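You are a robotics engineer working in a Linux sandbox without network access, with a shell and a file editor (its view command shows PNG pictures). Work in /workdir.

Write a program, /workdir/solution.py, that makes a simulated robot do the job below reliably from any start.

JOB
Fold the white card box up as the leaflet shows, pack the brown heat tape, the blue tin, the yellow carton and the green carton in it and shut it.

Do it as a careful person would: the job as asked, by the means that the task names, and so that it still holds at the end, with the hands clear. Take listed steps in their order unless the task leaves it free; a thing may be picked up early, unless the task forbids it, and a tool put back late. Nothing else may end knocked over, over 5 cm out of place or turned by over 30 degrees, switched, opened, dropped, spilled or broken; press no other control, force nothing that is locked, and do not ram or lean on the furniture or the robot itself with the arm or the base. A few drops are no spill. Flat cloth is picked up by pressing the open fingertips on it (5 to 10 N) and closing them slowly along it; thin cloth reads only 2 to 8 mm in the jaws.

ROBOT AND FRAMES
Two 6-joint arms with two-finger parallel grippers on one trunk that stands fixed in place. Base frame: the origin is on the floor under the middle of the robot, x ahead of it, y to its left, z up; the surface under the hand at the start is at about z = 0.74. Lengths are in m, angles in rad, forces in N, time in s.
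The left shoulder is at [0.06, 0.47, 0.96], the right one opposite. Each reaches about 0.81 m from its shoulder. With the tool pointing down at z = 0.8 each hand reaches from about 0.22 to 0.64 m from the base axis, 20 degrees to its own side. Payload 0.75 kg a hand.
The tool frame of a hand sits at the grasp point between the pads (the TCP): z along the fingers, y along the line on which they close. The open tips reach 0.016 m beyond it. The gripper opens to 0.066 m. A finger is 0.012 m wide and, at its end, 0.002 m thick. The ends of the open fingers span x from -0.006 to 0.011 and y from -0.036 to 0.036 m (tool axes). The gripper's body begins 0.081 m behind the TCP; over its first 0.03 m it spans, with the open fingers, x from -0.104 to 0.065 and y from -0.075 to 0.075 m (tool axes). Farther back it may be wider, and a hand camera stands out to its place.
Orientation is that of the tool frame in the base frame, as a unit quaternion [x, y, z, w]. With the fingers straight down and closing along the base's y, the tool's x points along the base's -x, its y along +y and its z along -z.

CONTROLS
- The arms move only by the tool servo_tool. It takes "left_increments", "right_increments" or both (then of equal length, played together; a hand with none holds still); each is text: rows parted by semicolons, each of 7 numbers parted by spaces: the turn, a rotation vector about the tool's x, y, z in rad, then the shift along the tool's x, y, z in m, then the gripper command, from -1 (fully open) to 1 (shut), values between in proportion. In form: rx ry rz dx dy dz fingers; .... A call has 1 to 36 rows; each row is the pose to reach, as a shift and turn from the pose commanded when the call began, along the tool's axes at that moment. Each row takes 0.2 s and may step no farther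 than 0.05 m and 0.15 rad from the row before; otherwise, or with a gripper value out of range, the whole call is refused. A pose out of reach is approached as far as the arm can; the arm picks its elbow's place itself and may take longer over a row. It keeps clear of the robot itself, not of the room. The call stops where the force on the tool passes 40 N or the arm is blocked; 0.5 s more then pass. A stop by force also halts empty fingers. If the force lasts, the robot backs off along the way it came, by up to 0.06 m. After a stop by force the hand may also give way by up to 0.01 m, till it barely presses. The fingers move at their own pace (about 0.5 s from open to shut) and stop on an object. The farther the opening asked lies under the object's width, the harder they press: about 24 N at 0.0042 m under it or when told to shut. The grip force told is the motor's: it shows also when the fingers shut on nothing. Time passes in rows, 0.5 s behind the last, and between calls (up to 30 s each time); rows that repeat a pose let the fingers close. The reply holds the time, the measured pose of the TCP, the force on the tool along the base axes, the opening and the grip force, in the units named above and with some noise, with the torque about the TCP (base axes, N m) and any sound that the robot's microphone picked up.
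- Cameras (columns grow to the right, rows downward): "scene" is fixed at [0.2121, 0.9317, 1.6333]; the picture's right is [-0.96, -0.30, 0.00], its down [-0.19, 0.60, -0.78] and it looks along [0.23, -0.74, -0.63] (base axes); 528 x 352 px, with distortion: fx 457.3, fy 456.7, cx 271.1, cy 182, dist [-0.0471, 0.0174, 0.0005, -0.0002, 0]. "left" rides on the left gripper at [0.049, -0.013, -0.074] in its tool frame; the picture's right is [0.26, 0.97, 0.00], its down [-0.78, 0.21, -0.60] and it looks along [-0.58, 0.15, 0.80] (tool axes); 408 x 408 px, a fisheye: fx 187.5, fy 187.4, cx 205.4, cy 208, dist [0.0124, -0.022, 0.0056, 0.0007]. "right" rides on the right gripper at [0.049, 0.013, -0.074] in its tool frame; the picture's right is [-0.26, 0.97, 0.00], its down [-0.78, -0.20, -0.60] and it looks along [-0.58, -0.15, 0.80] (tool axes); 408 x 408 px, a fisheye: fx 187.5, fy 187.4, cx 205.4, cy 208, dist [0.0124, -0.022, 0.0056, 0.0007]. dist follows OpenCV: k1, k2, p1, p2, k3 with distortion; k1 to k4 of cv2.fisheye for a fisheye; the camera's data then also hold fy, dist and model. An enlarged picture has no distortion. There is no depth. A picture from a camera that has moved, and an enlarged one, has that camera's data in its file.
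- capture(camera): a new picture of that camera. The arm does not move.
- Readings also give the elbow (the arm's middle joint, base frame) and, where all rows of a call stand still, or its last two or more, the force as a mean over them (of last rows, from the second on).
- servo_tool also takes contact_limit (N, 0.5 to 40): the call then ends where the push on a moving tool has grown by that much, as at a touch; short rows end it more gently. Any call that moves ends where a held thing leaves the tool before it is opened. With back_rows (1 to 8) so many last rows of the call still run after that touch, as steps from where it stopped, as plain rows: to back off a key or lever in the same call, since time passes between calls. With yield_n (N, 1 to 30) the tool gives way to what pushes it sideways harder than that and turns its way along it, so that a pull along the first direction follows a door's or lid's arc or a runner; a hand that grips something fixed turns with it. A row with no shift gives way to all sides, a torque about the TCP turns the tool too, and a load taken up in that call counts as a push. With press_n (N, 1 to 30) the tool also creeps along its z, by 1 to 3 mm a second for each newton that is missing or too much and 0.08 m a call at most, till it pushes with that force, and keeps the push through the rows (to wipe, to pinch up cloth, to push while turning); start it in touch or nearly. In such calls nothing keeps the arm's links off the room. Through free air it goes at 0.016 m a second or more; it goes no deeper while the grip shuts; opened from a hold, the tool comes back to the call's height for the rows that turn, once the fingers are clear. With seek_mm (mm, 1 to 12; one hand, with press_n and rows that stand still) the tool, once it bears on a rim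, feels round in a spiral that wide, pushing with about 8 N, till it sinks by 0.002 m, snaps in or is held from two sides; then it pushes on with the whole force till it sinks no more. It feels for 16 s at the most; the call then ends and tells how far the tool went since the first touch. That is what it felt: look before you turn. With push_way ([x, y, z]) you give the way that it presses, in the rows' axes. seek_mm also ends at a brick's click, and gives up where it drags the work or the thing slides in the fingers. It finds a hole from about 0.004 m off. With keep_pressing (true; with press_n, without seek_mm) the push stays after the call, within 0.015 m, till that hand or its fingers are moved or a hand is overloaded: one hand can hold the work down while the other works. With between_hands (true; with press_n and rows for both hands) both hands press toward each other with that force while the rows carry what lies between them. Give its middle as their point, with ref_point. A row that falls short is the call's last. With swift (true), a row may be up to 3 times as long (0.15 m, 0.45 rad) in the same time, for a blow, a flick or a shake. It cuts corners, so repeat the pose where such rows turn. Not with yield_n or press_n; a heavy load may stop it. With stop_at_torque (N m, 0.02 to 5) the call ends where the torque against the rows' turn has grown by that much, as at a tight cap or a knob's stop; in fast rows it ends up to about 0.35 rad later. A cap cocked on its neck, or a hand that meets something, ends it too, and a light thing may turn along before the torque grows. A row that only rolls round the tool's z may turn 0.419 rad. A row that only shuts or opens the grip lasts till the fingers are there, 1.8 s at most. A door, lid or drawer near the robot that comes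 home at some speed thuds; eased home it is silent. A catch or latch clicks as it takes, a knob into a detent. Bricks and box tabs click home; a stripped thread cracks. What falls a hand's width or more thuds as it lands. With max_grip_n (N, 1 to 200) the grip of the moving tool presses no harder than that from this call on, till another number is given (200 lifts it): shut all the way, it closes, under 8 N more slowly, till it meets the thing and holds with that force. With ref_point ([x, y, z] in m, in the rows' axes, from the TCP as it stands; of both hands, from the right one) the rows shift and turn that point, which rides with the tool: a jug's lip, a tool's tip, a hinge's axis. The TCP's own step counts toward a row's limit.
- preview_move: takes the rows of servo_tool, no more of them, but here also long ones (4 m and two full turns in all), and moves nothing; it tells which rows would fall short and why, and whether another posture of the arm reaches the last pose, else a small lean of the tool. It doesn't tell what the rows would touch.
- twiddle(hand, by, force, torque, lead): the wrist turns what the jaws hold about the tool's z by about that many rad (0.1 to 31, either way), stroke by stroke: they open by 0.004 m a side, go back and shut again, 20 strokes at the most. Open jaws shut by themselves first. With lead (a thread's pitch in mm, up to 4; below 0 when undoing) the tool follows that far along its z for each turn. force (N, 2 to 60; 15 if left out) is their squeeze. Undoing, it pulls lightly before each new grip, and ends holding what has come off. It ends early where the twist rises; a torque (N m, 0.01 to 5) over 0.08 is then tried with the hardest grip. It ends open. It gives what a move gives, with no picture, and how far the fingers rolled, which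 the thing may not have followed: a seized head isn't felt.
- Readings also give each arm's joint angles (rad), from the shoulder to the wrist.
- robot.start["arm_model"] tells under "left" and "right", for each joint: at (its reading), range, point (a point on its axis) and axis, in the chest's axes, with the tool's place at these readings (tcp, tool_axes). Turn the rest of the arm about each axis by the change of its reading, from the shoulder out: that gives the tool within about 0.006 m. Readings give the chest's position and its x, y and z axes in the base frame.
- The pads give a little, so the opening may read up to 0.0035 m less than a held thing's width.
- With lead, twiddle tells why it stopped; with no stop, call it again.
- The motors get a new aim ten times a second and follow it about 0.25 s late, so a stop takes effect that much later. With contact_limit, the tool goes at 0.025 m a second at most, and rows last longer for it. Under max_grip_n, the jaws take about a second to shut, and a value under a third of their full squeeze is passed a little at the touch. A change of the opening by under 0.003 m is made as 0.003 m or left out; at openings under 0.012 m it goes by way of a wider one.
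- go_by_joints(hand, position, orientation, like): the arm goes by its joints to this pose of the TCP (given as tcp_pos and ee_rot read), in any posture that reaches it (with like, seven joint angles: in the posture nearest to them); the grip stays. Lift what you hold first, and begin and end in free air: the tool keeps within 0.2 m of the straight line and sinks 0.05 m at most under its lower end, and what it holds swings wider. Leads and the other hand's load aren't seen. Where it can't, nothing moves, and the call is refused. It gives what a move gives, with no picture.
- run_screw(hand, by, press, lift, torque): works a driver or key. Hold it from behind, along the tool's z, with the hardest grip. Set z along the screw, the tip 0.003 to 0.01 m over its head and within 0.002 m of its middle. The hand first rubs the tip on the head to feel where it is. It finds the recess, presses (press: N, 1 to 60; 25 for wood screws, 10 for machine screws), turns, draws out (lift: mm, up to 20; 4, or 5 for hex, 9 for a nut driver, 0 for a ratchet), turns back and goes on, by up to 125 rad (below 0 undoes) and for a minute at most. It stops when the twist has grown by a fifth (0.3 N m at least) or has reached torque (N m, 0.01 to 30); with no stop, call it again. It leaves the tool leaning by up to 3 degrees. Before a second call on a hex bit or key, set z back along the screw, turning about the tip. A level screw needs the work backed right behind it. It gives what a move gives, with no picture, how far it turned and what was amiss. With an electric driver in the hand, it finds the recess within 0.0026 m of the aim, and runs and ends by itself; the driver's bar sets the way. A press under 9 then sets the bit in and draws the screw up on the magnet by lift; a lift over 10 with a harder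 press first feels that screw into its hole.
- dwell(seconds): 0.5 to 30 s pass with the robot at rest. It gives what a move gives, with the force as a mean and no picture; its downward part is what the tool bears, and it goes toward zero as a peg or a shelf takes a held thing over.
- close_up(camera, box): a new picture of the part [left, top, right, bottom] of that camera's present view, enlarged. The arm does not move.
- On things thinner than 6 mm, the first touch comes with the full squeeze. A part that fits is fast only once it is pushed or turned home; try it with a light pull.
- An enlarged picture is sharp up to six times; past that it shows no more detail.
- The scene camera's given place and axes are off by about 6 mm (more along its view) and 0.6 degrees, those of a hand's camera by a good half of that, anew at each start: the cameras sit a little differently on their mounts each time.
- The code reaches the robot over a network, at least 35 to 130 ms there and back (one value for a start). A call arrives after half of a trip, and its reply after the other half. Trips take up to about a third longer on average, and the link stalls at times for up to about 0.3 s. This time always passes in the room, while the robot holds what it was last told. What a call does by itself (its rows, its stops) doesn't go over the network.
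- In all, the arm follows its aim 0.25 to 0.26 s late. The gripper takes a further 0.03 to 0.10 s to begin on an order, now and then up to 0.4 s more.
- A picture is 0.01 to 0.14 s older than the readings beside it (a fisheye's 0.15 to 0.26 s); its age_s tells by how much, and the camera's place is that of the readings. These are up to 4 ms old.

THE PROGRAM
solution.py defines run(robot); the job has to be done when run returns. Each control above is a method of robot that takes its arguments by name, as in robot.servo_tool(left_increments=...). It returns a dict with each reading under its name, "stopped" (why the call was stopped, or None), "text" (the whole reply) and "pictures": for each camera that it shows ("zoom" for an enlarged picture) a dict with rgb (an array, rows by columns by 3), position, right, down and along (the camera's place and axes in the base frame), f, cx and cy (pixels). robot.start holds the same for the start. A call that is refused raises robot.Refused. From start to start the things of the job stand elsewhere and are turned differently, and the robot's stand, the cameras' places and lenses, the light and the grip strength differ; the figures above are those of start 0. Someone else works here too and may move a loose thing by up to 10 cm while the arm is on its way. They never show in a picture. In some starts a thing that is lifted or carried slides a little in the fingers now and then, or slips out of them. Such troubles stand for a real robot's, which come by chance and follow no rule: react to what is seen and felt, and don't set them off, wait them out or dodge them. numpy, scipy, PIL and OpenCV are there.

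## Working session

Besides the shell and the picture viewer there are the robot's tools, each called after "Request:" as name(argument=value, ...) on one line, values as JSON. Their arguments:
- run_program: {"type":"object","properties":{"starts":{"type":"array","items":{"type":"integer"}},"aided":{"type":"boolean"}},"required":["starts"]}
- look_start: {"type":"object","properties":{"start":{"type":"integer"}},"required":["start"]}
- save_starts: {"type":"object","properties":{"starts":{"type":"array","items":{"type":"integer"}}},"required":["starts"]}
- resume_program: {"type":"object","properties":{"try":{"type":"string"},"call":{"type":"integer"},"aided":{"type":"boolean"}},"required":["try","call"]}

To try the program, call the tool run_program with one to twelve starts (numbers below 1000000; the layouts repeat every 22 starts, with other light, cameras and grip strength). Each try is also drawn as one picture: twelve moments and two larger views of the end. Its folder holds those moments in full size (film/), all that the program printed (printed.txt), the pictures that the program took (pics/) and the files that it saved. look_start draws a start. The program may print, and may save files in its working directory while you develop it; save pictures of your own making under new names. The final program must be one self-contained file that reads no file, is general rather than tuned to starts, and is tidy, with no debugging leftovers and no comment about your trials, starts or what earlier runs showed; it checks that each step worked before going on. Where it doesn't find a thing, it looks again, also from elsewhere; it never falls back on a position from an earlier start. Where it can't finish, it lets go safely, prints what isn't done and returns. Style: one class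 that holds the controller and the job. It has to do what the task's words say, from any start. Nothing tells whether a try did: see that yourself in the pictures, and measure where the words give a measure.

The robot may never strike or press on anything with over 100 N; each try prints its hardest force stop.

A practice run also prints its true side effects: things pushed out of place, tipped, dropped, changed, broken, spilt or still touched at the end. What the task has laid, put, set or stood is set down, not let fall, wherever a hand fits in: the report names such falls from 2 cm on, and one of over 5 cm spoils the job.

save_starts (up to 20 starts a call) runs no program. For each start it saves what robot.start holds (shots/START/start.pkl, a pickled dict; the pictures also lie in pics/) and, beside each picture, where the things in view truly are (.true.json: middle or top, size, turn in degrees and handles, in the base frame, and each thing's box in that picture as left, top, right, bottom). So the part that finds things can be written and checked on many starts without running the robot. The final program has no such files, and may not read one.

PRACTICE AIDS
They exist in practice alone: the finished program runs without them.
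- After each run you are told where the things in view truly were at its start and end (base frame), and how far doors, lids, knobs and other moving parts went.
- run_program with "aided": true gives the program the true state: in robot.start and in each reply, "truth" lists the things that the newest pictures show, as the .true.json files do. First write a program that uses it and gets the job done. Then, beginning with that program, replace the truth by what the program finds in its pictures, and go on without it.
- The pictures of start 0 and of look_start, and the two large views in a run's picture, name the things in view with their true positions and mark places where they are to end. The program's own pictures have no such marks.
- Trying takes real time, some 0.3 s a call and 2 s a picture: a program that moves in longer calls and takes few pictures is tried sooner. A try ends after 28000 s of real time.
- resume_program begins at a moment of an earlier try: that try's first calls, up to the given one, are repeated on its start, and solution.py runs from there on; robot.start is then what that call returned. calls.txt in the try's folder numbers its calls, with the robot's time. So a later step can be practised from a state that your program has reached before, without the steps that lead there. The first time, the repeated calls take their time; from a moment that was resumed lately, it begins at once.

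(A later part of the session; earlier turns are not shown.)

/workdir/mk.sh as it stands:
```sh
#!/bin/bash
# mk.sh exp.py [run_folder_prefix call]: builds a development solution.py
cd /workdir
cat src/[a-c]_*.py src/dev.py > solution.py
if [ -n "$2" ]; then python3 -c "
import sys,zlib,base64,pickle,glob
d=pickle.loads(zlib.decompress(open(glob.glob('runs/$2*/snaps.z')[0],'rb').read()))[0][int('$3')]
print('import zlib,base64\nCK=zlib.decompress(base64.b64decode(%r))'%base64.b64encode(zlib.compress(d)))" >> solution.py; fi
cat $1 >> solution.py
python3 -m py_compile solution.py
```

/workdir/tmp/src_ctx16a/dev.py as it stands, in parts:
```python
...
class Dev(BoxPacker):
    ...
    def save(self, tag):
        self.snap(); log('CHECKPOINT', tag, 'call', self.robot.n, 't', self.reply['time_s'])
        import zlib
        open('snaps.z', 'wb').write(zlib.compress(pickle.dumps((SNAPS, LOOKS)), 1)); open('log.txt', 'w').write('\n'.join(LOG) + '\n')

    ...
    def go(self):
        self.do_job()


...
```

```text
truly, parts that move: white card box lid flap turns from 90 (shut) to 0 (open) degrees: 0 at the start, 0 to 136.5 on the way, 86.2 at the end; white card box lid turns from 90 (shut) to 0 (open) degrees: 0 at the start, -0.3 to 92.9 on the way, 92.9 at the end; white card box right lid wing turns from 90 (shut) to 0 (open) degrees: 0 at the start, 0 to 172 on the way, 90.3 at the end; white card box left lid wing turns from 90 (shut) to 0 (open) degrees: 0 at the start, 0 to 172 on the way, 94.5 at the end; white card box back wall turns from 90 (shut) to 0 (open) degrees: -0 at the start, -0.3 to 90.7 on the way, 86.6 at the end; white card box right back ear turns from 90 (shut) to 0 (open) degrees: 0 at the start, -57.4 to 164.4 on the way, 89.4 at the end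; white card box front wall turns from 90 (shut) to 0 (open) degrees: -0 at the start, -0.2 to 90.8 on the way, 89.2 at the end; white card box wall top turns from 90 (shut) to 0 (open) degrees: 0 at the start, 0 to 97.5 on the way, 88.5 at the end
The box is folded, packed and shut.

start 70: the program ran to its end; ended at 1138 s after 549 calls; force stops 0; side effects: none; picture: runs/085_start70/film.png
truly, at the start (base frame, m): white card box middle [0.348, 0.102, 0.741], turned 172.0 degrees; brown heat tape middle [0.591, 0.277, 0.748], turned 94.0 degrees; white card box inside top [0.348, 0.1, 0.743], turned 172.0 degrees; blue tin middle [0.525, -0.137, 0.748], turned 83.0 degrees; yellow carton middle [0.534, 0.057, 0.748], turned 42.0 degrees; green carton middle [0.511, -0.022, 0.748], turned -4.0 degrees; white card box wall top middle [0.364, 0.214, 0.741], turned to 0.0 degrees (shut 90.0, open 0.0); white card box front wall middle [0.361, 0.192, 0.741], turned to -0.0 degrees (shut 90.0, open 0.0); white card box inner wall middle [0.367, 0.236, 0.741], turned to 0.0 degrees (shut 90.0, open 0.0); white card box right front ear middle [0.262, 0.207, 0.741], turned to 0.0 degrees (shut 90.0, open 0.0); white card box left front ear middle [0.46, 0.179, 0.741], turned to 0.0 degrees (shut 90.0, open 0.0); white card box right side middle [0.249, 0.116, 0.741], turned to 0.0 degrees (shut 90.0, open 0.0); white card box left side middle [0.448, 0.088, 0.741], turned to 0.0 degrees (shut 90.0, open 0.0); white card box lid middle [0.324, -0.072, 0.741], turned to 0.0 degrees (shut 90.0, open 0.0); white card box right lid wing middle [0.233, -0.062, 0.741], turned to 0.0 degrees (shut 90.0, open 0.0); white card box back wall middle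 [0.336, 0.012, 0.741], turned to -0.0 degrees (shut 90.0, open 0.0)
truly, at the end (base frame, m): white card box middle [0.384, 0.07, 0.741], turned 176.0 degrees; white card box inside top [0.384, 0.069, 0.743], turned 176.0 degrees; blue tin middle [0.419, 0.1, 0.751], turned 75.0 degrees; yellow carton middle [0.35, 0.042, 0.751], turned 87.0 degrees; green carton middle [0.412, 0.037, 0.751], turned -94.0 degrees; folded pink t-shirt middle [0.401, 0.444, 0.771], turned -89.0 degrees; foam ring middle [0.393, -0.385, 0.768], turned -90.0 degrees; foam ring middle [0.317, -0.385, 0.768], turned -90.0 degrees; folded grey t-shirt middle [0.398, 0.448, 0.75], turned -91.0 degrees; large sealer lid middle [0.406, -0.385, 0.752], turned to 180.0 degrees (shut 0.0, open 180.0); large vacuum sealer middle [0.303, -0.385, 0.758], turned -90.0 degrees; brass thumb nut middle [0.275, -0.263, 0.773], turned -90.0 degrees; new heater bar middle [0.503, -0.385, 0.746], turned -90.0 degrees; new rubber strip middle [0.548, -0.385, 0.747], turned -90.0 degrees; brass thumb nut middle [0.275, -0.507, 0.773], turned -90.0 degrees; white card box wall top middle [0.389, 0.139, 0.78], turned to 87.2 degrees (shut 90.0, open 0.0)
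truly, parts that move: white card box wall top turns from 90 (shut) to 0 (open) degrees: 0 at the start, 0 to 96.4 on the way, 87.2 at the end; white card box front wall turns from 90 (shut) to 0 (open) degrees: -0 at the start, -0.2 to 90.7 on the way, 89.2 at the end; white card box inner wall turns from 90 (shut) to 0 (open) degrees: 0 at the start, 0 to 110.3 on the way, 91.7 at the end; white card box right front ear turns from 90 (shut) to 0 (open) degrees: 0 at the start, -52.8 to 163.1 on the way, 89.5 at the end; white card box left front ear turns from 90 (shut) to 0 (open) degrees: 0 at the start, -28 to 168.7 on the way, 89.5 at the end; white card box right side turns from 90 (shut) to 0 (open) degrees: 0 at the start, 0 to 152.7 on the way, 89 at the end; white card box left side turns from 90 (shut) to 0 (open) degrees: 0 at the start, 0 to 146.4 on the way, 89 at the end; white card box lid turns from 90 (shut) to 0 (open) degrees: 0 at the start, -0.2 to 93.2 on the way, 93.2 at the end
The box is folded, packed and shut.

start 71: the program ran to its end; ended at 1138 s after 543 calls; force stops 0; side effects: none; picture: runs/085_start71/film.png
truly, at the start (base frame, m): white card box middle [0.387, 0.117, 0.741], turned 172.0 degrees; brown heat tape middle [0.576, 0.212, 0.748], turned -169.0 degrees; white card box inside top [0.387, 0.115, 0.743], turned 172.0 degrees; blue tin middle [0.576, 0.119, 0.748], turned -124.0 degrees; yellow carton middle [0.582, -0.018, 0.748], turned -59.0 degrees; green carton middle [0.568, -0.123, 0.748], turned -132.0 degrees; white card box inner wall middle [0.405, 0.251, 0.741], turned to 0.0 degrees (shut 90.0, open 0.0); white card box wall top middle [0.402, 0.229, 0.741], turned to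 0.0 degrees (shut 90.0, open 0.0); white card box front wall middle [0.399, 0.207, 0.741], turned to -0.0 degrees (shut 90.0, open 0.0); folded pink t-shirt middle [0.451, 0.394, 0.771], turned -89.0 degrees; white card box left front ear middle [0.499, 0.194, 0.741], turned to 0.0 degrees (shut 90.0, open 0.0); white card box lid middle [0.363, -0.058, 0.741], turned to 0.0 degrees (shut 90.0, open 0.0); white card box lid flap middle [0.352, -0.138, 0.741], turned to 0.0 degrees (shut 90.0, open 0.0); white card box right lid wing middle [0.272, -0.048, 0.741], turned to 0.0 degrees (shut 90.0, open 0.0); folded grey t-shirt middle [0.448, 0.397, 0.75], turned -91.0 degrees; white card box right front ear middle [0.3, 0.222, 0.741], turned to 0.0 degrees (shut 90.0, open 0.0)
truly, at the end (base frame, m): white card box middle [0.382, 0.064, 0.741], turned 175.0 degrees; white card box inside top [0.382, 0.063, 0.743], turned 175.0 degrees; yellow carton middle [0.35, 0.037, 0.751], turned -95.0 degrees; green carton middle [0.411, 0.032, 0.751], turned -95.0 degrees; brass thumb nut middle [0.325, -0.313, 0.773], turned -90.0 degrees; folded pink t-shirt middle [0.451, 0.394, 0.771], turned -89.0 degrees; folded grey t-shirt middle [0.448, 0.397, 0.75], turned -91.0 degrees; foam ring middle [0.367, -0.435, 0.768], turned -90.0 degrees; foam ring middle [0.443, -0.435, 0.768], turned -90.0 degrees; large vacuum sealer middle [0.353, -0.435, 0.758], turned -90.0 degrees; large sealer lid middle [0.456, -0.435, 0.752], turned to 180.0 degrees (shut 0.0, open 180.0); new heater bar middle [0.553, -0.435, 0.746], turned -90.0 degrees; new rubber strip middle [0.598, -0.435, 0.747], turned -90.0 degrees; white card box wall top middle [0.389, 0.133, 0.78], turned to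 88.2 degrees (shut 90.0, open 0.0); white card box front wall middle [0.389, 0.136, 0.761], turned to 89.2 degrees (shut 90.0, open 0.0); white card box inner wall middle [0.388, 0.129, 0.761], turned to 90.7 degrees (shut 90.0, open 0.0)
truly, parts that move: white card box inner wall turns from 90 (shut) to 0 (open) degrees: 0 at the start, 0 to 109.2 on the way, 90.7 at the end; white card box wall top turns from 90 (shut) to 0 (open) degrees: 0 at the start, 0 to 97.8 on the way, 88.2 at the end; white card box front wall turns from 90 (shut) to 0 (open) degrees: -0 at the start, -0.2 to 90.8 on the way, 89.2 at the end; white card box left front ear turns from 90 (shut) to 0 (open) degrees: 0 at the start, -36.8 to 168.6 on the way, 89.5 at the end; white card box lid turns from 90 (shut) to 0 (open) degrees: 0 at the start, -0.2 to 92.1 on the way, 92.1 at the end; white card box lid flap turns from 90 (shut) to 0 (open) degrees: 0 at the start, 0 to 133.5 on the way, 86.7 at the end; white card box right lid wing turns from 90 (shut) to 0 (open) degrees: 0 at the start, 0 to 172 on the way, 90 at the end; white card box right front ear turns from 90 (shut) to 0 (open) degrees: 0 at the start, -50.5 to 164.5 on the way, 89.5 at the end
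The box is folded, packed and shut.

start 72: the program ran to its end; ended at 1106 s after 503 calls; force stops 0; side effects: none; picture: runs/085_start72/film.png
truly, at the start (base frame, m): white card box middle [0.339, 0.055, 0.741], turned 175.0 degrees; brown heat tape middle [0.485, 0.256, 0.748], turned -96.0 degrees; white card box inside top [0.338, 0.054, 0.743], turned 175.0 degrees; blue tin middle [0.569, 0.033, 0.748], turned -19.0 degrees; yellow carton middle [0.556, 0.141, 0.748], turned 67.0 degrees; green carton middle [0.559, -0.07, 0.748], turned -173.0 degrees; folded pink t-shirt middle [0.401, 0.444, 0.771], turned -89.0 degrees; white card box inner wall middle [0.351, 0.19, 0.741], turned to 0.0 degrees (shut 90.0, open 0.0); folded grey t-shirt middle [0.398, 0.448, 0.75], turned -91.0 degrees; white card box wall top middle [0.349, 0.168, 0.741], turned to 0.0 degrees (shut 90.0, open 0.0); white card box lid middle [0.322, -0.12, 0.741], turned to 0.0 degrees (shut 90.0, open 0.0); white card box left front ear middle [0.447, 0.137, 0.741], turned to 0.0 degrees (shut 90.0, open 0.0); white card box front wall middle [0.347, 0.146, 0.741], turned to -0.0 degrees (shut 90.0, open 0.0); white card box back wall middle [0.33, -0.035, 0.741], turned to -0.0 degrees (shut 90.0, open 0.0); white card box left lid wing middle [0.413, -0.131, 0.741], turned to 0.0 degrees (shut 90.0, open 0.0); brass thumb nut middle [0.275, -0.263, 0.773], turned -90.0 degrees
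truly, at the end (base frame, m): white card box middle [0.381, 0.07, 0.741], turned 175.0 degrees; white card box inside top [0.381, 0.068, 0.743], turned 175.0 degrees; blue tin middle [0.416, 0.096, 0.751], turned -53.0 degrees; green carton middle [0.411, 0.034, 0.751], turned -94.0 degrees; folded pink t-shirt middle [0.401, 0.444, 0.771], turned -89.0 degrees; foam ring middle [0.393, -0.385, 0.768], turned -90.0 degrees; folded grey t-shirt middle [0.398, 0.448, 0.75], turned -91.0 degrees; foam ring middle [0.317, -0.385, 0.768], turned -90.0 degrees; large sealer lid middle [0.406, -0.385, 0.752], turned to 180.0 degrees (shut 0.0, open 180.0); brass thumb nut middle [0.275, -0.263, 0.773], turned -90.0 degrees; large vacuum sealer middle [0.303, -0.385, 0.758], turned -90.0 degrees; new heater bar middle [0.503, -0.385, 0.746], turned -90.0 degrees; new rubber strip middle [0.548, -0.385, 0.747], turned -90.0 degrees; brass thumb nut middle [0.275, -0.507, 0.773], turned -90.0 degrees; white card box wall top middle [0.387, 0.138, 0.78], turned to 86.7 degrees (shut 90.0, open 0.0); white card box front wall middle [0.387, 0.141, 0.761], turned to 89.2 degrees (shut 90.0, open 0.0)
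truly, parts that move: white card box inner wall turns from 90 (shut) to 0 (open) degrees: 0 at the start, 0 to 109.5 on the way, 92.2 at the end; white card box wall top turns from 90 (shut) to 0 (open) degrees: 0 at the start, 0 to 97.3 on the way, 86.7 at the end; white card box lid turns from 90 (shut) to 0 (open) degrees: 0 at the start, -0.2 to 92.7 on the way, 92.7 at the end; white card box left front ear turns from 90 (shut) to 0 (open) degrees: 0 at the start, -29.2 to 171.2 on the way, 89.5 at the end; white card box front wall turns from 90 (shut) to 0 (open) degrees: -0 at the start, -0.2 to 90.7 on the way, 89.2 at the end; white card box back wall turns from 90 (shut) to 0 (open) degrees: -0 at the start, -0.4 to 90.7 on the way, 86.6 at the end; white card box left lid wing turns from 90 (shut) to 0 (open) degrees: 0 at the start, 0 to 172 on the way, 95.6 at the end; large sealer lid turns from 0 (shut) to 180 (open) degrees: 180 at the start, 180 to 180 on the way, 180 at the end
The box is folded, packed and shut.
```

View /workdir/runs/085_start68/film.png

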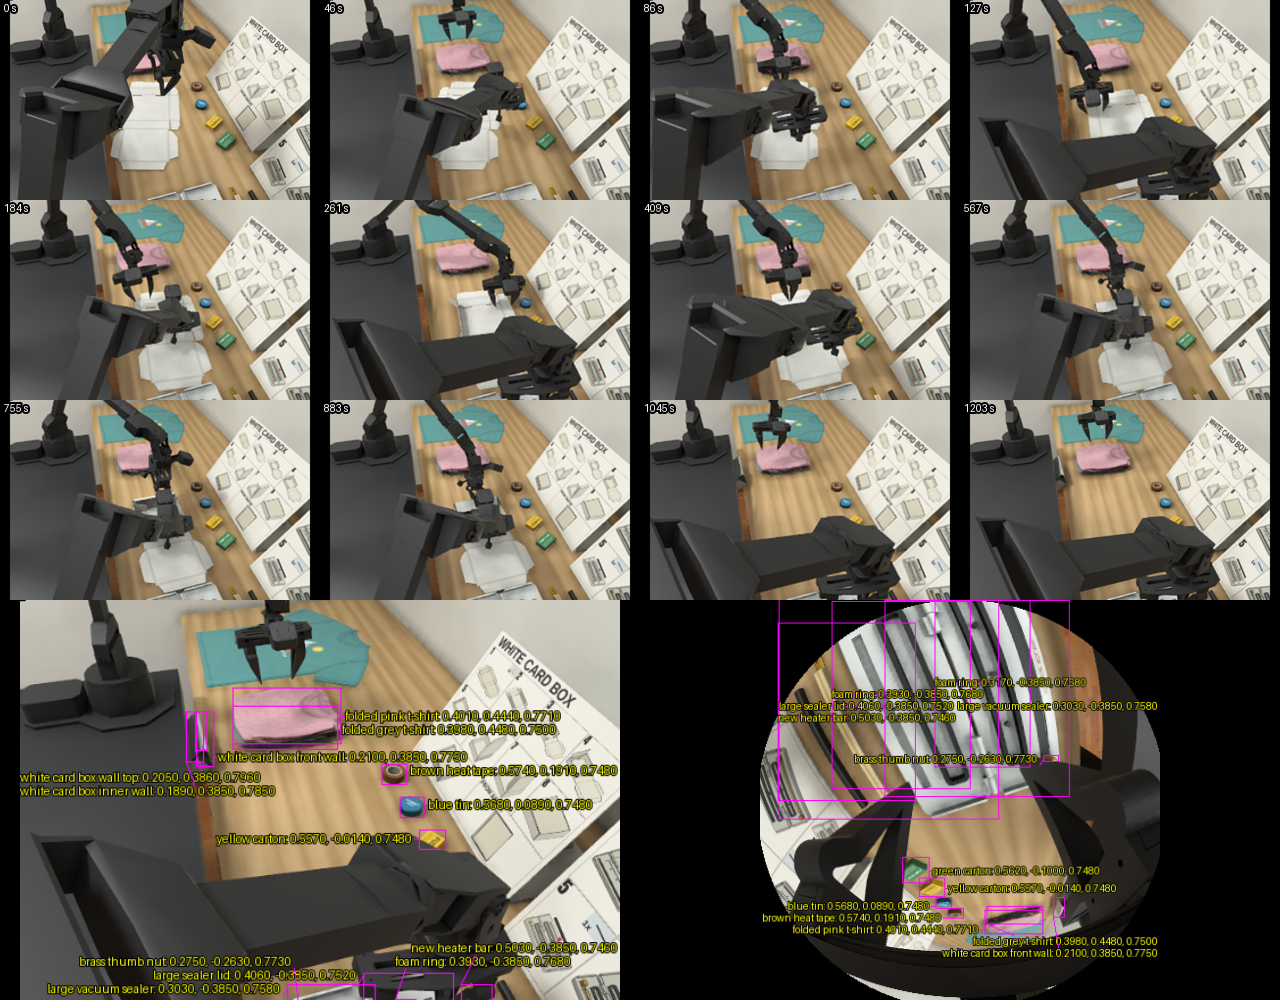

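```bash
cd /workdir; ls runs/085_start68 runs/085_start68/film; ls runs/085_start68/pics | wc -l; cat dev/pic.py; awk 'NR>215' runs/085_start68/calls.txt | awk '{printf "%s | ", $0} END {print ""}' | cut -c1-7000
```

```text
runs/085_start68:
calls.txt
film
film.png
pics
printed.txt
solution.py

runs/085_start68/film:
00_0s.png
01_46s.png
02_86s.png
03_127s.png
04_184s.png
05_261s.png
06_409s.png
07_567s.png
08_755s.png
09_883s.png
10_1045s.png
11_1203s.png
146
"""pic.py run call... -> tmp/m.png montage of the pictures of these calls"""
import sys,glob,cv2,numpy as np
run=sys.argv[1]; d='/workdir/runs/'+run if '_start' in run else glob.glob('/workdir/runs/%s*'%run)[0]
calls=[int(l.split()[0]) for l in open(d+'/calls.txt') if l.split()[-1] in('capture','close_up')]
files=sorted(f for f in glob.glob(d+'/pics/*.png') if '/000_' not in f); P=dict(zip(calls[-len(files):],files))
ims=[]
for c in map(int,sys.argv[2:]):
    c=min(P,key=lambda k:abs(k-c)); im=cv2.imread(P[c]); s=560/im.shape[1]; im=cv2.resize(im,None,fx=s,fy=s,interpolation=cv2.INTER_CUBIC)
    im=cv2.copyMakeBorder(im,0,560-im.shape[0],0,0,0); cv2.putText(im,str(c),(5,22),0,.8,(0,255,255),2); ims.append(im)
n=min(3,len(ims)) if len(ims)!=4 else 2
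while len(ims)%n: ims.append(0*ims[0])
cv2.imwrite('/workdir/tmp/m.png',np.vstack([np.hstack(ims[i:i+n]) for i in range(0,len(ims),n)]))
216 435.3 s servo_tool | 217 436.6 s servo_tool | 218 436.7 s capture | 219 445.5 s servo_tool | 220 448.4 s servo_tool | 221 448.5 s capture | 222 453.0 s servo_tool | 223 453.1 s capture | 224 460.1 s servo_tool | 225 463.2 s servo_tool | 226 463.3 s capture | 227 465.9 s servo_tool | 228 470.4 s servo_tool | 229 472.8 s servo_tool | 230 472.9 s capture | 231 476.5 s servo_tool | 232 477.5 s servo_tool | 233 482.0 s servo_tool | 234 484.4 s servo_tool | 235 484.5 s capture | 236 489.1 s servo_tool | 237 491.7 s servo_tool | 238 493.4 s servo_tool | 239 498.2 s servo_tool | 240 498.3 s capture | 241 503.4 s servo_tool | 242 505.0 s servo_tool | 243 510.0 s servo_tool | 244 510.1 s capture | 245 512.3 s servo_tool | 246 513.3 s servo_tool | 247 514.3 s servo_tool | 248 516.8 s servo_tool | 249 518.2 s servo_tool | 250 520.3 s servo_tool | 251 524.5 s servo_tool | 252 528.2 s servo_tool | 253 528.3 s capture | 254 530.4 s servo_tool | 255 531.4 s servo_tool | 256 534.6 s servo_tool | 257 534.8 s capture | 258 536.7 s servo_tool | 259 538.1 s servo_tool | 260 539.1 s servo_tool | 261 540.7 s servo_tool | 262 542.8 s servo_tool | 263 544.8 s servo_tool | 264 546.8 s servo_tool | 265 548.9 s servo_tool | 266 550.1 s servo_tool | 267 553.8 s servo_tool | 268 553.9 s capture | 269 560.4 s servo_tool | 270 561.4 s servo_tool | 271 564.8 s servo_tool | 272 567.4 s servo_tool | 273 571.5 s servo_tool | 274 572.8 s servo_tool | 275 574.2 s servo_tool | 276 575.2 s servo_tool | 277 576.2 s servo_tool | 278 579.6 s servo_tool | 279 582.7 s servo_tool | 280 584.7 s servo_tool | 281 586.7 s servo_tool | 282 589.8 s servo_tool | 283 591.4 s servo_tool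 | 284 591.5 s capture | 285 597.4 s servo_tool | 286 598.4 s servo_tool | 287 600.9 s servo_tool | 288 602.9 s servo_tool | 289 606.8 s servo_tool | 290 608.2 s servo_tool | 291 609.2 s servo_tool | 292 610.2 s servo_tool | 293 613.7 s servo_tool | 294 616.7 s servo_tool | 295 618.7 s servo_tool | 296 620.8 s servo_tool | 297 623.8 s servo_tool | 298 625.4 s servo_tool | 299 625.5 s capture | 300 631.0 s servo_tool | 301 632.0 s servo_tool | 302 633.0 s servo_tool | 303 635.5 s servo_tool | 304 637.4 s servo_tool | 305 639.2 s servo_tool | 306 641.1 s servo_tool | 307 644.7 s servo_tool | 308 646.3 s servo_tool | 309 649.2 s servo_tool | 310 650.8 s servo_tool | 311 656.0 s servo_tool | 312 656.2 s capture | 313 679.6 s servo_tool | 314 681.3 s servo_tool | 315 684.5 s servo_tool | 316 684.6 s capture | 317 686.9 s servo_tool | 318 688.3 s servo_tool | 319 692.0 s servo_tool | 320 693.0 s servo_tool | 321 694.0 s servo_tool | 322 696.4 s servo_tool | 323 698.5 s servo_tool | 324 702.8 s servo_tool | 325 703.8 s servo_tool | 326 705.2 s servo_tool | 327 706.8 s servo_tool | 328 707.8 s servo_tool | 329 711.2 s servo_tool | 330 713.4 s servo_tool | 331 716.8 s servo_tool | 332 718.9 s servo_tool | 333 722.4 s servo_tool | 334 724.5 s servo_tool | 335 727.9 s servo_tool | 336 730.1 s servo_tool | 337 733.5 s servo_tool | 338 735.6 s servo_tool | 339 739.1 s servo_tool | 340 741.2 s servo_tool | 341 744.8 s servo_tool | 342 747.0 s servo_tool | 343 750.4 s servo_tool | 344 753.2 s servo_tool | 345 754.9 s servo_tool | 346 755.0 s capture | 347 759.3 s servo_tool | 348 761.3 s servo_tool | 349 766.0 s servo_tool | 350 767.6 s servo_tool | 351 770.5 s servo_tool | 352 772.1 s servo_tool | 353 777.3 s servo_tool | 354 777.4 s capture | 355 783.2 s servo_tool | 356 784.8 s servo_tool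 | 357 790.1 s servo_tool | 358 790.2 s capture | 359 795.3 s servo_tool | 360 796.9 s servo_tool | 361 800.1 s servo_tool | 362 800.2 s capture | 363 802.6 s servo_tool | 364 804.0 s servo_tool | 365 807.7 s servo_tool | 366 808.7 s servo_tool | 367 809.7 s servo_tool | 368 812.1 s servo_tool | 369 814.7 s servo_tool | 370 818.5 s servo_tool | 371 820.0 s servo_tool | 372 821.0 s servo_tool | 373 822.0 s servo_tool | 374 825.5 s servo_tool | 375 828.5 s servo_tool | 376 830.5 s servo_tool | 377 832.5 s servo_tool | 378 835.6 s servo_tool | 379 837.2 s servo_tool | 380 837.3 s capture | 381 842.5 s servo_tool | 382 843.5 s servo_tool | 383 846.0 s servo_tool | 384 848.0 s servo_tool | 385 852.0 s servo_tool | 386 853.3 s servo_tool | 387 854.7 s servo_tool | 388 855.7 s servo_tool | 389 856.7 s servo_tool | 390 860.2 s servo_tool | 391 863.2 s servo_tool | 392 865.2 s servo_tool | 393 867.2 s servo_tool | 394 870.3 s servo_tool | 395 871.9 s servo_tool | 396 872.0 s capture | 397 876.6 s servo_tool | 398 877.6 s servo_tool | 399 878.6 s servo_tool | 400 881.0 s servo_tool | 401 883.1 s servo_tool | 402 887.0 s servo_tool | 403 888.2 s servo_tool | 404 889.6 s servo_tool | 405 890.6 s servo_tool | 406 891.6 s servo_tool | 407 895.1 s servo_tool | 408 898.1 s servo_tool | 409 900.1 s servo_tool | 410 902.1 s servo_tool | 411 905.2 s servo_tool | 412 906.8 s servo_tool | 413 906.9 s capture | 414 912.3 s servo_tool | 415 913.3 s servo_tool | 416 914.3 s servo_tool | 417 916.7 s servo_tool | 418 918.8 s servo_tool | 419 922.6 s servo_tool | 420 924.0 s servo_tool | 421 925.2 s servo_tool | 422 926.3 s servo_tool | 423 929.7 s servo_tool | 424 932.7 s servo_tool | 425 934.8 s servo_tool | 426 936.7 s servo_tool | 427 938.6 s servo_tool | 428 940.4 s servo_tool | 429 945.3 s servo_tool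 | 430 946.9 s servo_tool | 431 949.7 s servo_tool | 432 951.3 s servo_tool | 433 956.6 s servo_tool | 434 956.7 s capture | 435 982.9 s servo_tool | 436 984.5 s servo_tool | 437 989.6 s servo_tool | 438 989.7 s capture | 439 1014.6 s servo_tool | 440 1016.3 s servo_tool | 441 1021.5 s servo_tool | 442 1021.6 s capture | 443 1044.7 s servo_tool | 444 1046.3 s servo_tool | 445 1051.4 s servo_tool | 446 1051.5 s capture | 447 1078.0 s servo_tool | 448 1079.6 s servo_tool | 449 1084.8 s servo_tool | 450 1084.9 s capture | 451 1108.8 s servo_tool | 452 1110.4 s servo_tool | 453 1115.4 s servo_tool | 454 1115.5 s capture | 455 1139.6 s servo_tool | 456 1141.2 s servo_tool | 457 1146.5 s servo_tool | 458 1146.6 s capture | 459 1170.2 s servo_tool | 460 1171.8 s servo_tool | 461 1176.9 s servo_tool | 462 1177.0 s capture | 463 1194.3 s servo_tool | 464 1195.9 s servo_tool | 465 1197.5 s servo_tool | 466 1201.8 s servo_tool | 467 1203.4 s servo_tool | 
```

```bash
cd /workdir; python3 dev/pic.py 085_start68 253 268 284 299 312 346 380 396 413
```

```text
(no output)
```

View /workdir/tmp/m.png

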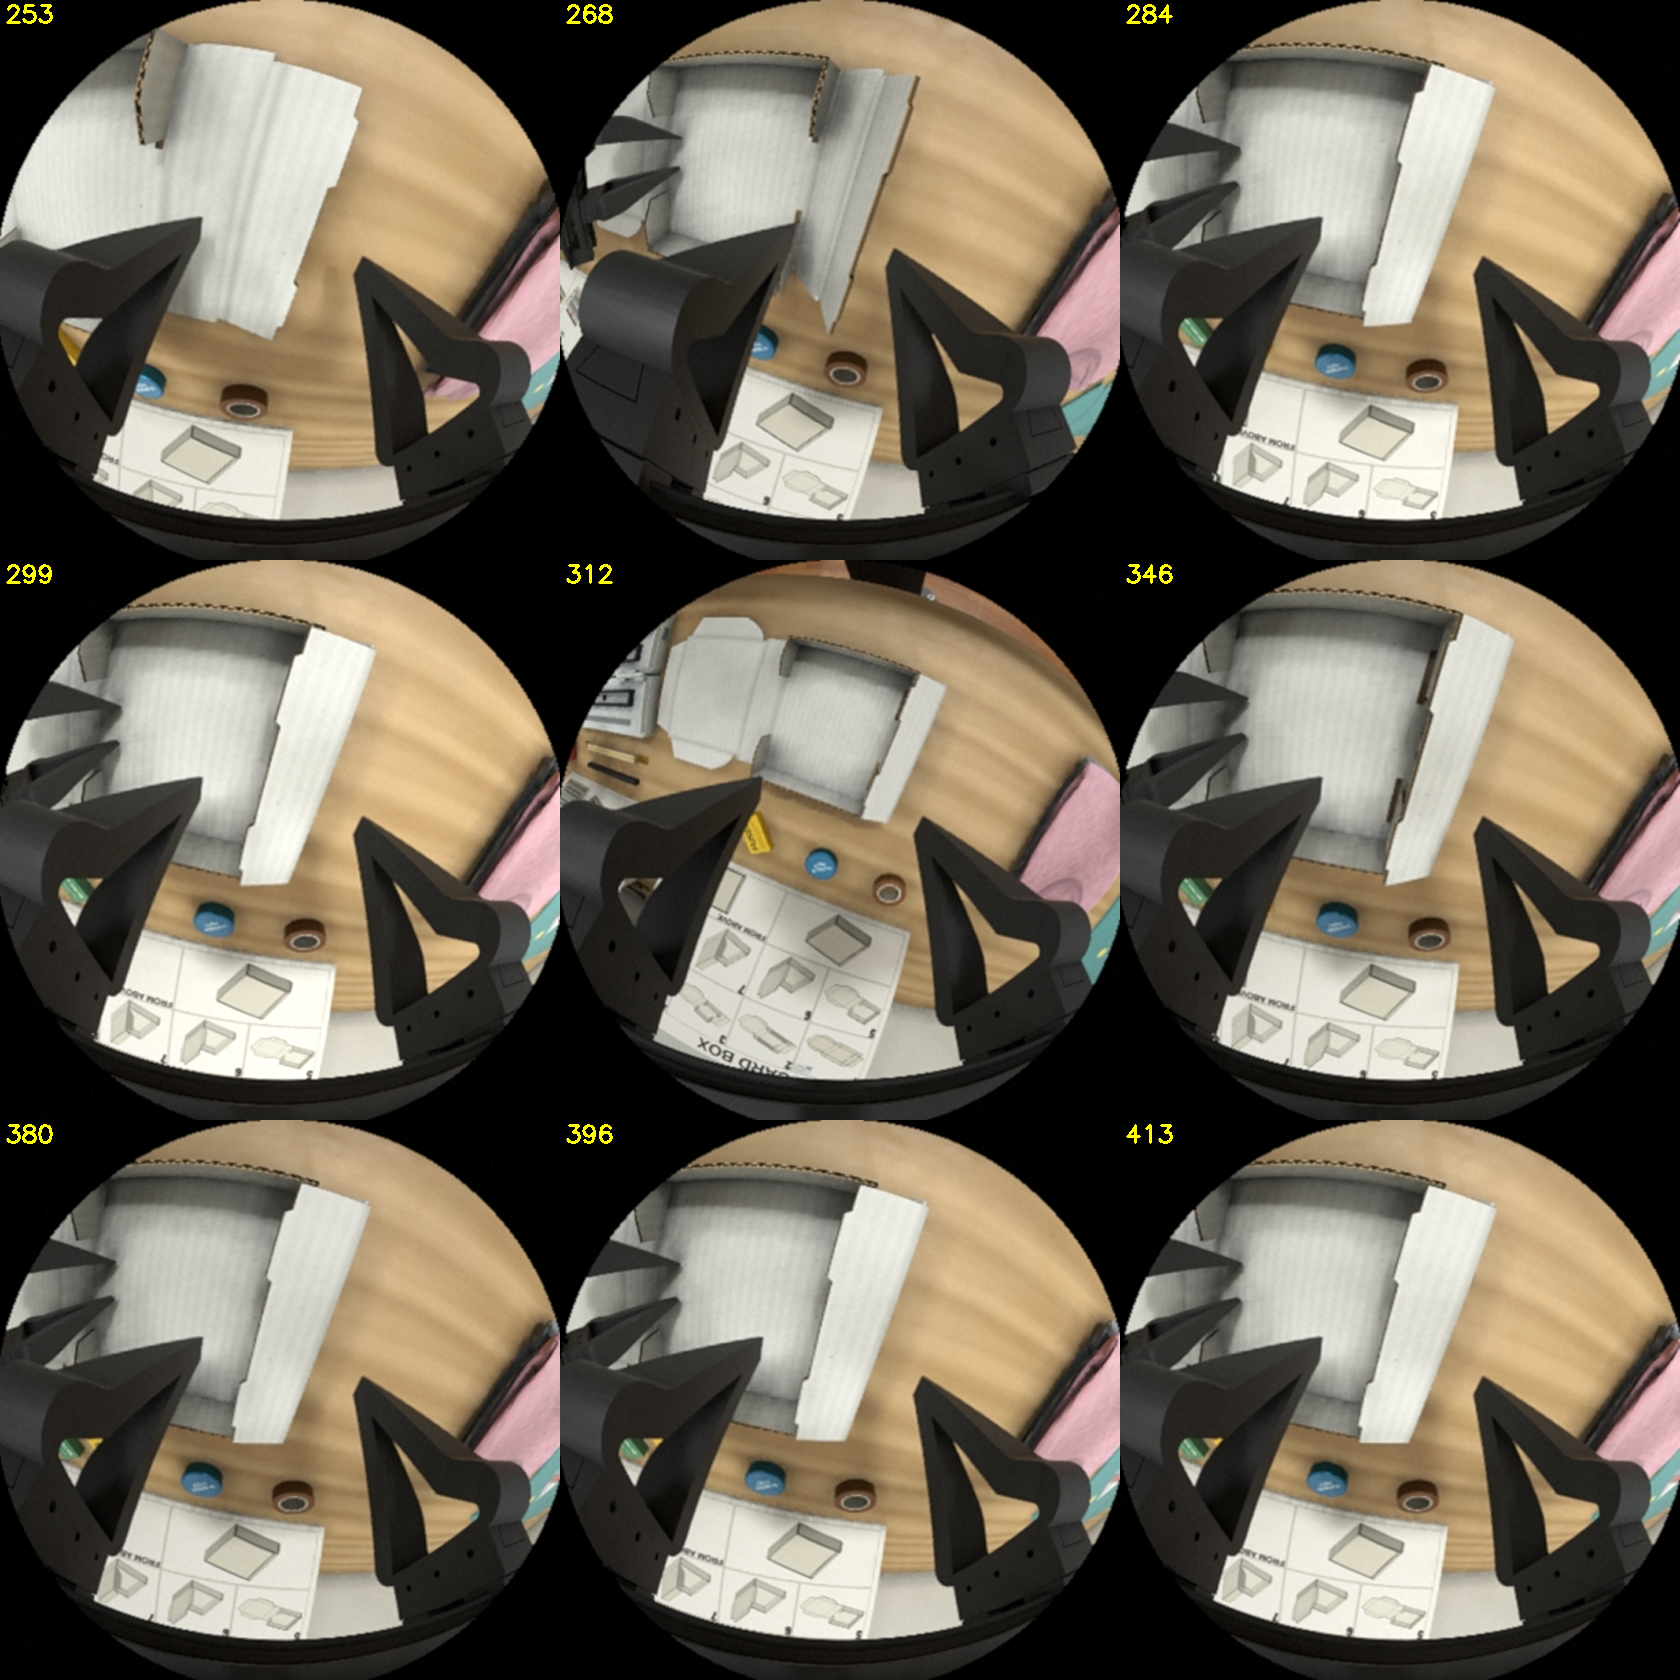

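```bash
cd /workdir; cat > dev/ends.py <<'E'
"""ends.py RUN: for each start the last picture before shutting (contents) and the last picture (shut box)"""
import sys,glob,cv2,numpy as np
ims=[]
for d in sorted(glob.glob('/workdir/runs/%s_*'%sys.argv[1]),key=lambda d:int(d.split('start')[1])):
    files=sorted(f for f in glob.glob(d+'/pics/*.png') if '/000_' not in f)
    pair=[cv2.resize(cv2.imread(f)[20:290,40:330],None,fx=1,fy=1) for f in (files[-4],files[-1])]
    im=np.hstack(pair); cv2.putText(im,d.split('start')[1],(5,22),0,.8,(0,255,255),2); ims.append(im)
while len(ims)%3: ims.append(0*ims[0])
cv2.imwrite('/workdir/tmp/m.png',np.vstack([np.hstack(ims[i:i+3]) for i in range(0,len(ims),3)]))
E
python3 dev/ends.py 085
```

```text
(no output)
```

View /workdir/tmp/m.png

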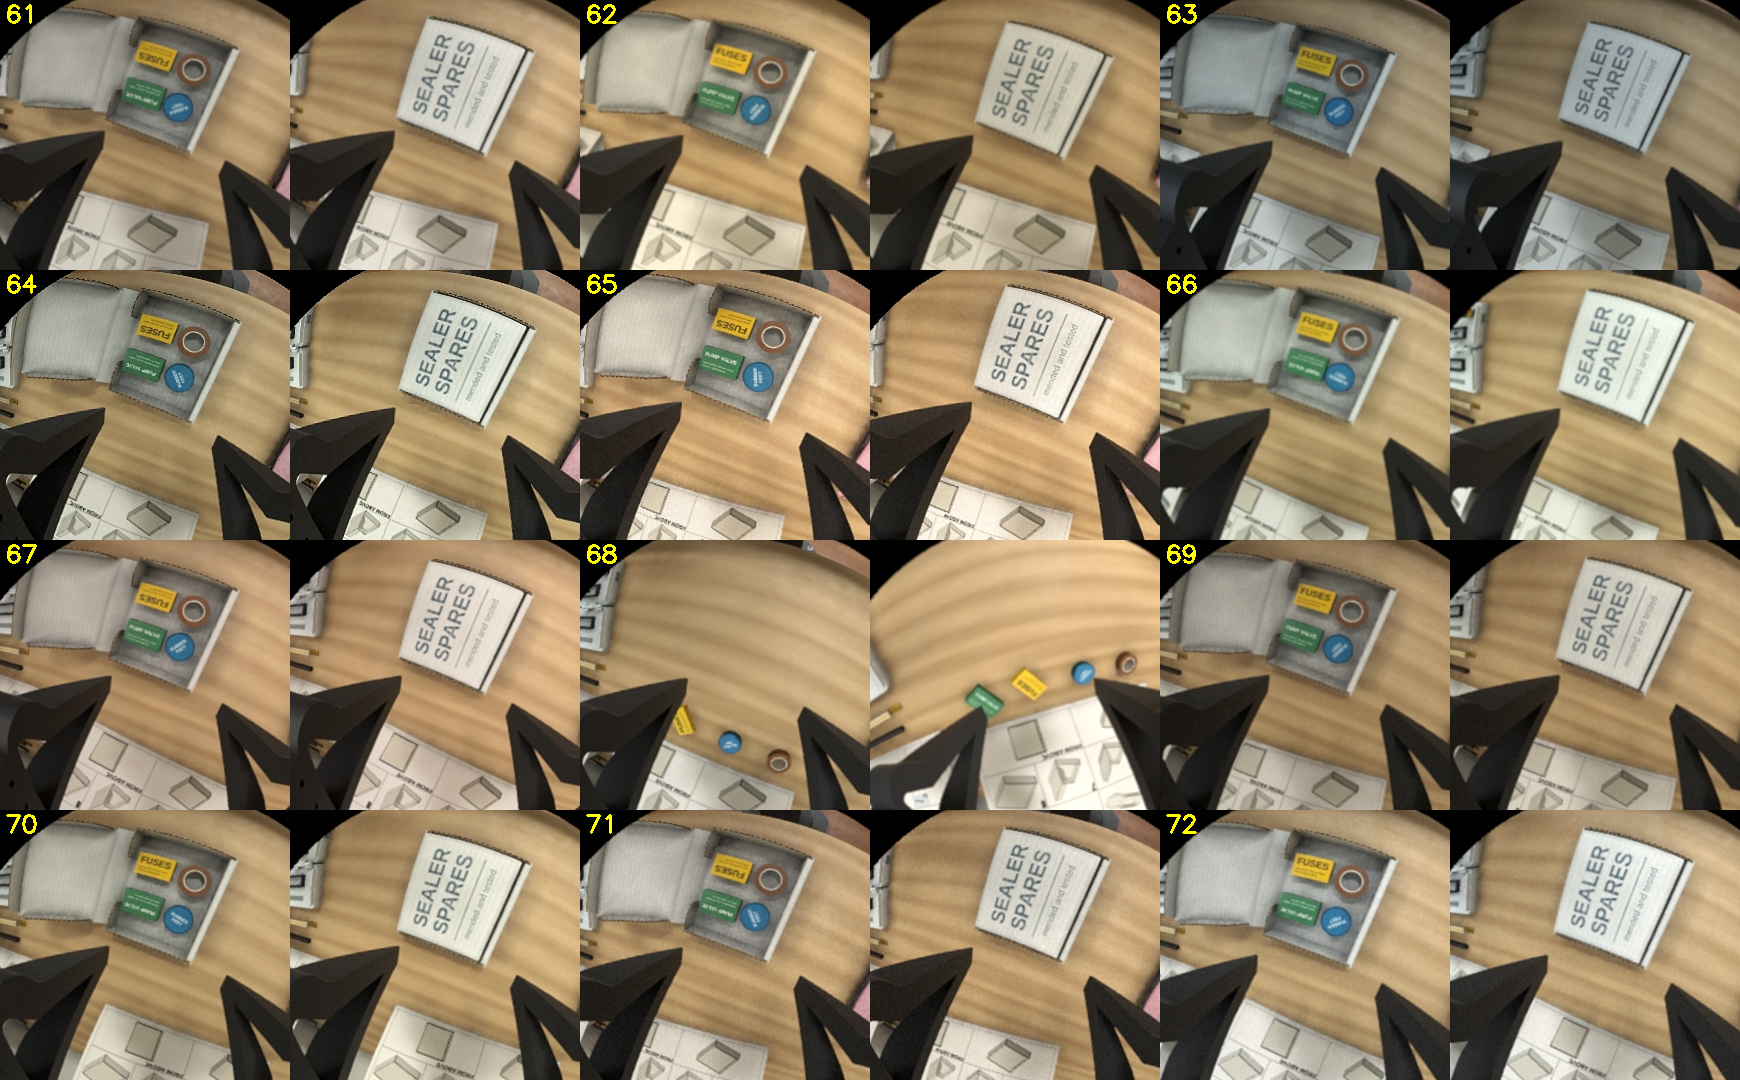

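```bash
cd /workdir; for d in runs/084_* runs/083_*; do echo "$(basename $d): $(grep -E ' (deep|pried|back|seat) l |click' $d/log.txt | sed -E 's/^ *#[0-9]+ //; s/ +/ /g; s/heard://' | tr '\n' ';' | cut -c1-330)"; done
cat > exp/e44.py <<'E'


_front = Dev.make_front
def make_front(self):
    global PEEK
    PEEK = True
    try: _front(self)
    finally: PEEK = False
Dev.make_front = make_front


def job(j):
    j.go()
E
./mk.sh exp/e44.py
```

```text
084_start35: deep l w 26.0/4N miss [ 1.8 -0.5 4.5] F [-4 5 9];pried l w 8.6/26N miss [ 2.8 -1.6 3.4] F [ 6 -5 0]; click, click;back l w 8.8/27N miss [ 3.0 -1.1 3.6] F [-8 9 8];seat l w 65.8/0N miss [ 0.3 -2.2 -2.6] F [-2 0 25];
084_start39: deep l w 25.7/2N miss [4.2 0.1 3.9] F [-6 7 7];pried l w 8.5/26N miss [ 4.5 -1.7 1.4] F [ 10 -10 -5];back l w 8.8/27N miss [ 4.0 -0.8 2.0] F [-4 6 3];back l w 9.0/27N miss [ 4.1 -0.8 1.8] F [-5 5 13];back l w 8.8/27N miss [ 4.0 -0.9 1.7] F [-4 5 22]; click, click;seat l w 66.0/0N miss [ 0.5 -0.8 -2.4] F [-6 5 25];
084_start51: deep l w 25.0/4N miss [7.4 0.2 6.2] F [-1 2 8];pried l w 9.0/18N miss [ 7.8 -1.3 6.6] F [ 6 -8 1]; click, click;back l w 9.0/27N miss [ 7.9 -0.7 6.6] F [-4 6 9];seat l w 65.9/0N miss [-1.3 -0.5 -2.7] F [-2 2 25];
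084_start52: deep l w 25.8/3N miss [ 4.8 -1.0 6.6] F [-5 7 9];pried l w 8.6/24N miss [ 5.0 -1.5 6.0] F [ 7 -7 -2];back l w 9.0/25N miss [ 5.2 -1.0 6.3] F [-5 8 7]; click, click;back l w 9.0/25N miss [ 5.1 -1.0 6.1] F [-2 7 18];seat l w 66.0/0N miss [-0.7 0.8 -2.0] F [ 4 -4 25];
084_start53: deep l w 24.4/6N miss [2.5 0.7 8.5] F [-9 10 11];pried l w 8.7/24N miss [ 3.5 -1.1 6.7] F [ 8 -6 -1];back l w 9.0/26N miss [ 3.4 -0.3 6.6] F [-8 10 9]; click, click;back l w 9.0/26N miss [ 3.8 -0.5 6.5] F [-6 9 19];seat l w 66.1/0N miss [-0.3 0.7 -2.6] F [ 1 -1 23];
084_start54: deep l w 25.7/3N miss [ 4.4 -0.2 7.5] F [-6 8 9];pried l w 8.6/25N miss [ 5.1 -1.6 7.2] F [ 7 -9 -2]; click, click;back l w 8.9/26N miss [ 5.1 -0.7 7.1] F [-8 8 7];seat l w 65.7/0N miss [-0.6 -1.2 -2.6] F [ 5 -2 24];
084_start55: deep l w 24.8/5N miss [ 3.6 -0.1 8.0] F [-7 10 11];pried l w 8.5/27N miss [ 3.6 -1.4 8.2] F [ 5 -5 0]; click, click;back l w 8.8/28N miss [ 4.0 -0.7 8.1] F [-5 9 10];seat l w 66.0/0N miss [ 0.9 -0.7 -1.9] F [ 1 1 24];
084_start56: deep l w 26.0/3N miss [ 2.4 -0.4 5.5] F [-4 6 7];pried l w 8.5/26N miss [ 2.9 -1.4 4.5] F [ 8 -9 -3];back l w 8.9/27N miss [ 3.1 -0.6 4.8] F [-6 8 6];back l w 8.9/28N miss [ 3.2 -0.8 4.7] F [-6 8 18]; click, click;back l w 8.9/27N miss [ 3.2 -0.9 4.7] F [-5 8 27];seat l w 66.0/0N miss [-0.2 0.7 -2.2] F [-3 4 25];
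084_start57: deep l w 24.2/4N miss [5.8 1.1 6.2] F [-8 8 9];pried l w 8.5/25N miss [ 6.2 -0.4 5.0] F [ 7 -7 -1]; click, click;back l w 9.0/27N miss [ 6.4 -0.0 5.2] F [-7 8 7];seat l w 65.9/0N miss [ 2.9 -0.0 -2.3] F [ 3 -4 23];
084_start58: deep l w 24.8/4N miss [0.6 0.8 5.2] F [-8 10 11];pried l w 8.7/18N miss [ 0.8 -0.8 4.6] F [ 6 -6 1]; click, click;back l w 8.8/33N miss [ 1.2 -0.2 4.3] F [-8 9 10];seat l w 66.0/1N miss [-0.2 0.4 -2.7] F [-5 3 24];
084_start59: deep l w 24.0/4N miss [4.5 0.7 6.1] F [-8 9 11];pried l w 8.5/30N miss [ 4.5 -0.8 5.7] F [ 8 -8 -2];back l w 8.8/31N miss [ 4.7 -0.3 5.7] F [-5 6 7];back l w 8.8/31N miss [ 4.8 -0.2 5.7] F [-4 5 18];back l w 8.8/31N miss [ 4.8 -0.4 5.5] F [-4 6 25]; click, click;seat l w 65.8/0N miss [ 0.1 -0.3 -2.1] F [ 4 -2 24];
084_start60: deep l w 24.5/5N miss [5.2 0.2 8.1] F [-8 9 12];pried l w 8.6/18N miss [ 5.7 -1.5 7.4] F [ 6 -8 1]; click, click;back l w 8.6/31N miss [ 5.7 -1.0 7.1] F [-8 10 8];seat l w 65.9/1N miss [-0.5 -0.1 -2.7] F [ 6 -6 23];
083_start34: deep l w 24.4/5N miss [1.6 0.2 6.9] F [-9 11 11];pried l w 8.8/19N miss [ 2.3 -1.2 5.9] F [ 7 -8 0]; click, click;back l w 8.8/33N miss [ 2.5 -1.0 5.8] F [-8 9 9];seat l w 66.0/0N miss [ 0.1 0.4 -2.1] F [ 2 -1 26];
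083_start35: deep l w 26.0/4N miss [ 6.7 -0.3 7.2] F [-7 8 8];pried l w 8.4/26N miss [ 7.6 -1.4 7.0] F [ 7 -8 -1]; click, click;back l w 8.8/27N miss [ 7.5 -0.7 6.9] F [-6 8 7];seat l w 65.8/0N miss [ 0.0 -0.0 -2.5] F [-4 2 25];
083_start37: deep l w 24.6/5N miss [3.7 0.7 8.2] F [-8 10 11];pried l w 8.6/26N miss [ 4.4 -0.8 8.1] F [ 7 -7 0];back l w 9.0/27N miss [ 4.4 -0.3 7.9] F [-7 8 9]; click, click;back l w 9.0/27N miss [ 4.7 -0.3 7.6] F [-6 8 17];seat l w 65.9/0N miss [ 0.9 -0.7 -2.0] F [ 4 -2 28];
083_start38: deep l w 26.2/4N miss [ 4.2 -0.4 4.1] F [-8 8 10];pried l w 8.4/23N miss [ 4.6 -1.0 3.8] F [ 6 -6 1]; click, click;back l w 8.9/24N miss [ 4.7 -0.2 3.7] F [-8 9 6];seat l w 65.9/0N miss [-1.7 0.5 -2.9] F [ 6 -7 24];
083_start39: deep l w 24.0/4N miss [ 4.3 -0.5 7.7] F [-7 9 8];pried l w 8.7/24N miss [ 4.3 -2.2 7.1] F [ 7 -8 0];back l w 8.8/25N miss [ 4.4 -1.5 7.2] F [-5 7 7]; click, click;back l w 8.8/25N miss [ 4.5 -1.6 7.1] F [-5 6 17];seat l w 65.6/0N miss [-0.4 -0.4 -2.4] F [ 0 2 24];
083_start43: deep l w 24.4/6N miss [3.7 0.8 8.1] F [-7 10 12];pried l w 8.6/26N miss [ 4.9 -1.2 6.4] F [ 7 -6 0]; click, click;back l w 8.8/26N miss [ 4.8 -0.4 6.2] F [-8 9 7];seat l w 66.0/0N miss [-0.9 0.7 -2.0] F [-2 4 25];
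083_start44: deep l w 23.7/6N miss [ 2.8 -0.1 8.8] F [-7 7 13];pried l w 9.6/14N miss [ 3.2 -1.9 8.5] F [ 6 -6 3]; click, click;back l w 9.0/31N miss [ 3.3 -1.0 8.3] F [-10 10 11];seat l w 65.4/0N miss [-0.6 -0.7 -2.3] F [ 6 -4 27];
083_start45: deep l w 24.7/3N miss [3.9 0.2 7.1] F [-8 9 10];pried l w 8.7/22N miss [ 4.1 -1.1 6.5] F [ 7 -6 1]; click, click;back l w 9.1/23N miss [ 4.2 -0.5 6.5] F [-9 10 10];seat l w 66.1/0N miss [ 0.6 -0.7 -2.7] F [ 7 -7 26];
083_start46: deep l w 25.7/3N miss [ 5.6 -0.1 7.1] F [ 4 -2 5];pried l w 8.6/23N miss [ 5.0 -1.2 7.9] F [ 11 -10 -5]; click, click;back l w 9.0/24N miss [ 4.0 -0.2 7.7] F [-5 8 5];seat l w 65.9/0N miss [-0.3 0.2 -2.4] F [-2 2 23];
083_start48: deep l w 24.0/5N miss [3.6 1.0 8.7] F [-8 9 11];pried l w 8.6/19N miss [ 3.9 -1.1 7.7] F [ 7 -7 0]; click, click;back l w 9.0/20N miss [ 4.3 -0.4 7.8] F [-7 8 9];seat l w 65.9/0N miss [-0.2 0.1 -1.8] F [ 3 -1 24];
083_start49: deep l w 24.5/5N miss [4.2 0.1 7.9] F [-7 10 12];pried l w 8.6/26N miss [ 5.1 -1.3 6.9] F [ 2 -3 -1];back l w 8.9/28N miss [ 5.2 -0.6 6.8] F [-7 8 9]; click, click;back l w 8.9/27N miss [ 5.4 -0.8 6.5] F [-6 7 19];seat l w 65.9/0N miss [-1.5 0.0 -2.5] F [ 3 -3 25];
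083_start50: deep l w 22.8/19N miss [2.8 0.4 7.3] F [-10 12 15];pried l w 8.7/19N miss [ 2.0 -1.2 0.7] F [ 9 -9 -1]; click, click;back l w 9.0/20N miss [ 2.0 -0.6 1.8] F [-6 9 3];seat l w 65.7/0N miss [-2.6 0.7 -2.7] F [-1 1 27];
```

```bash
cd /workdir; cat > exp/e44.py <<'E'


_roll = Dev.roll_front
def roll_front(self, attempt):
    global PEEK
    PEEK = True
    self.save('before roll')
    _roll(self, attempt)
    if attempt: raise KeyError
Dev.roll_front = roll_front
def make_lid(self): raise KeyError
Dev.make_lid = make_lid


def job(j):
    j.go()
E
./mk.sh exp/e44.py
```

```text
(no output)
```

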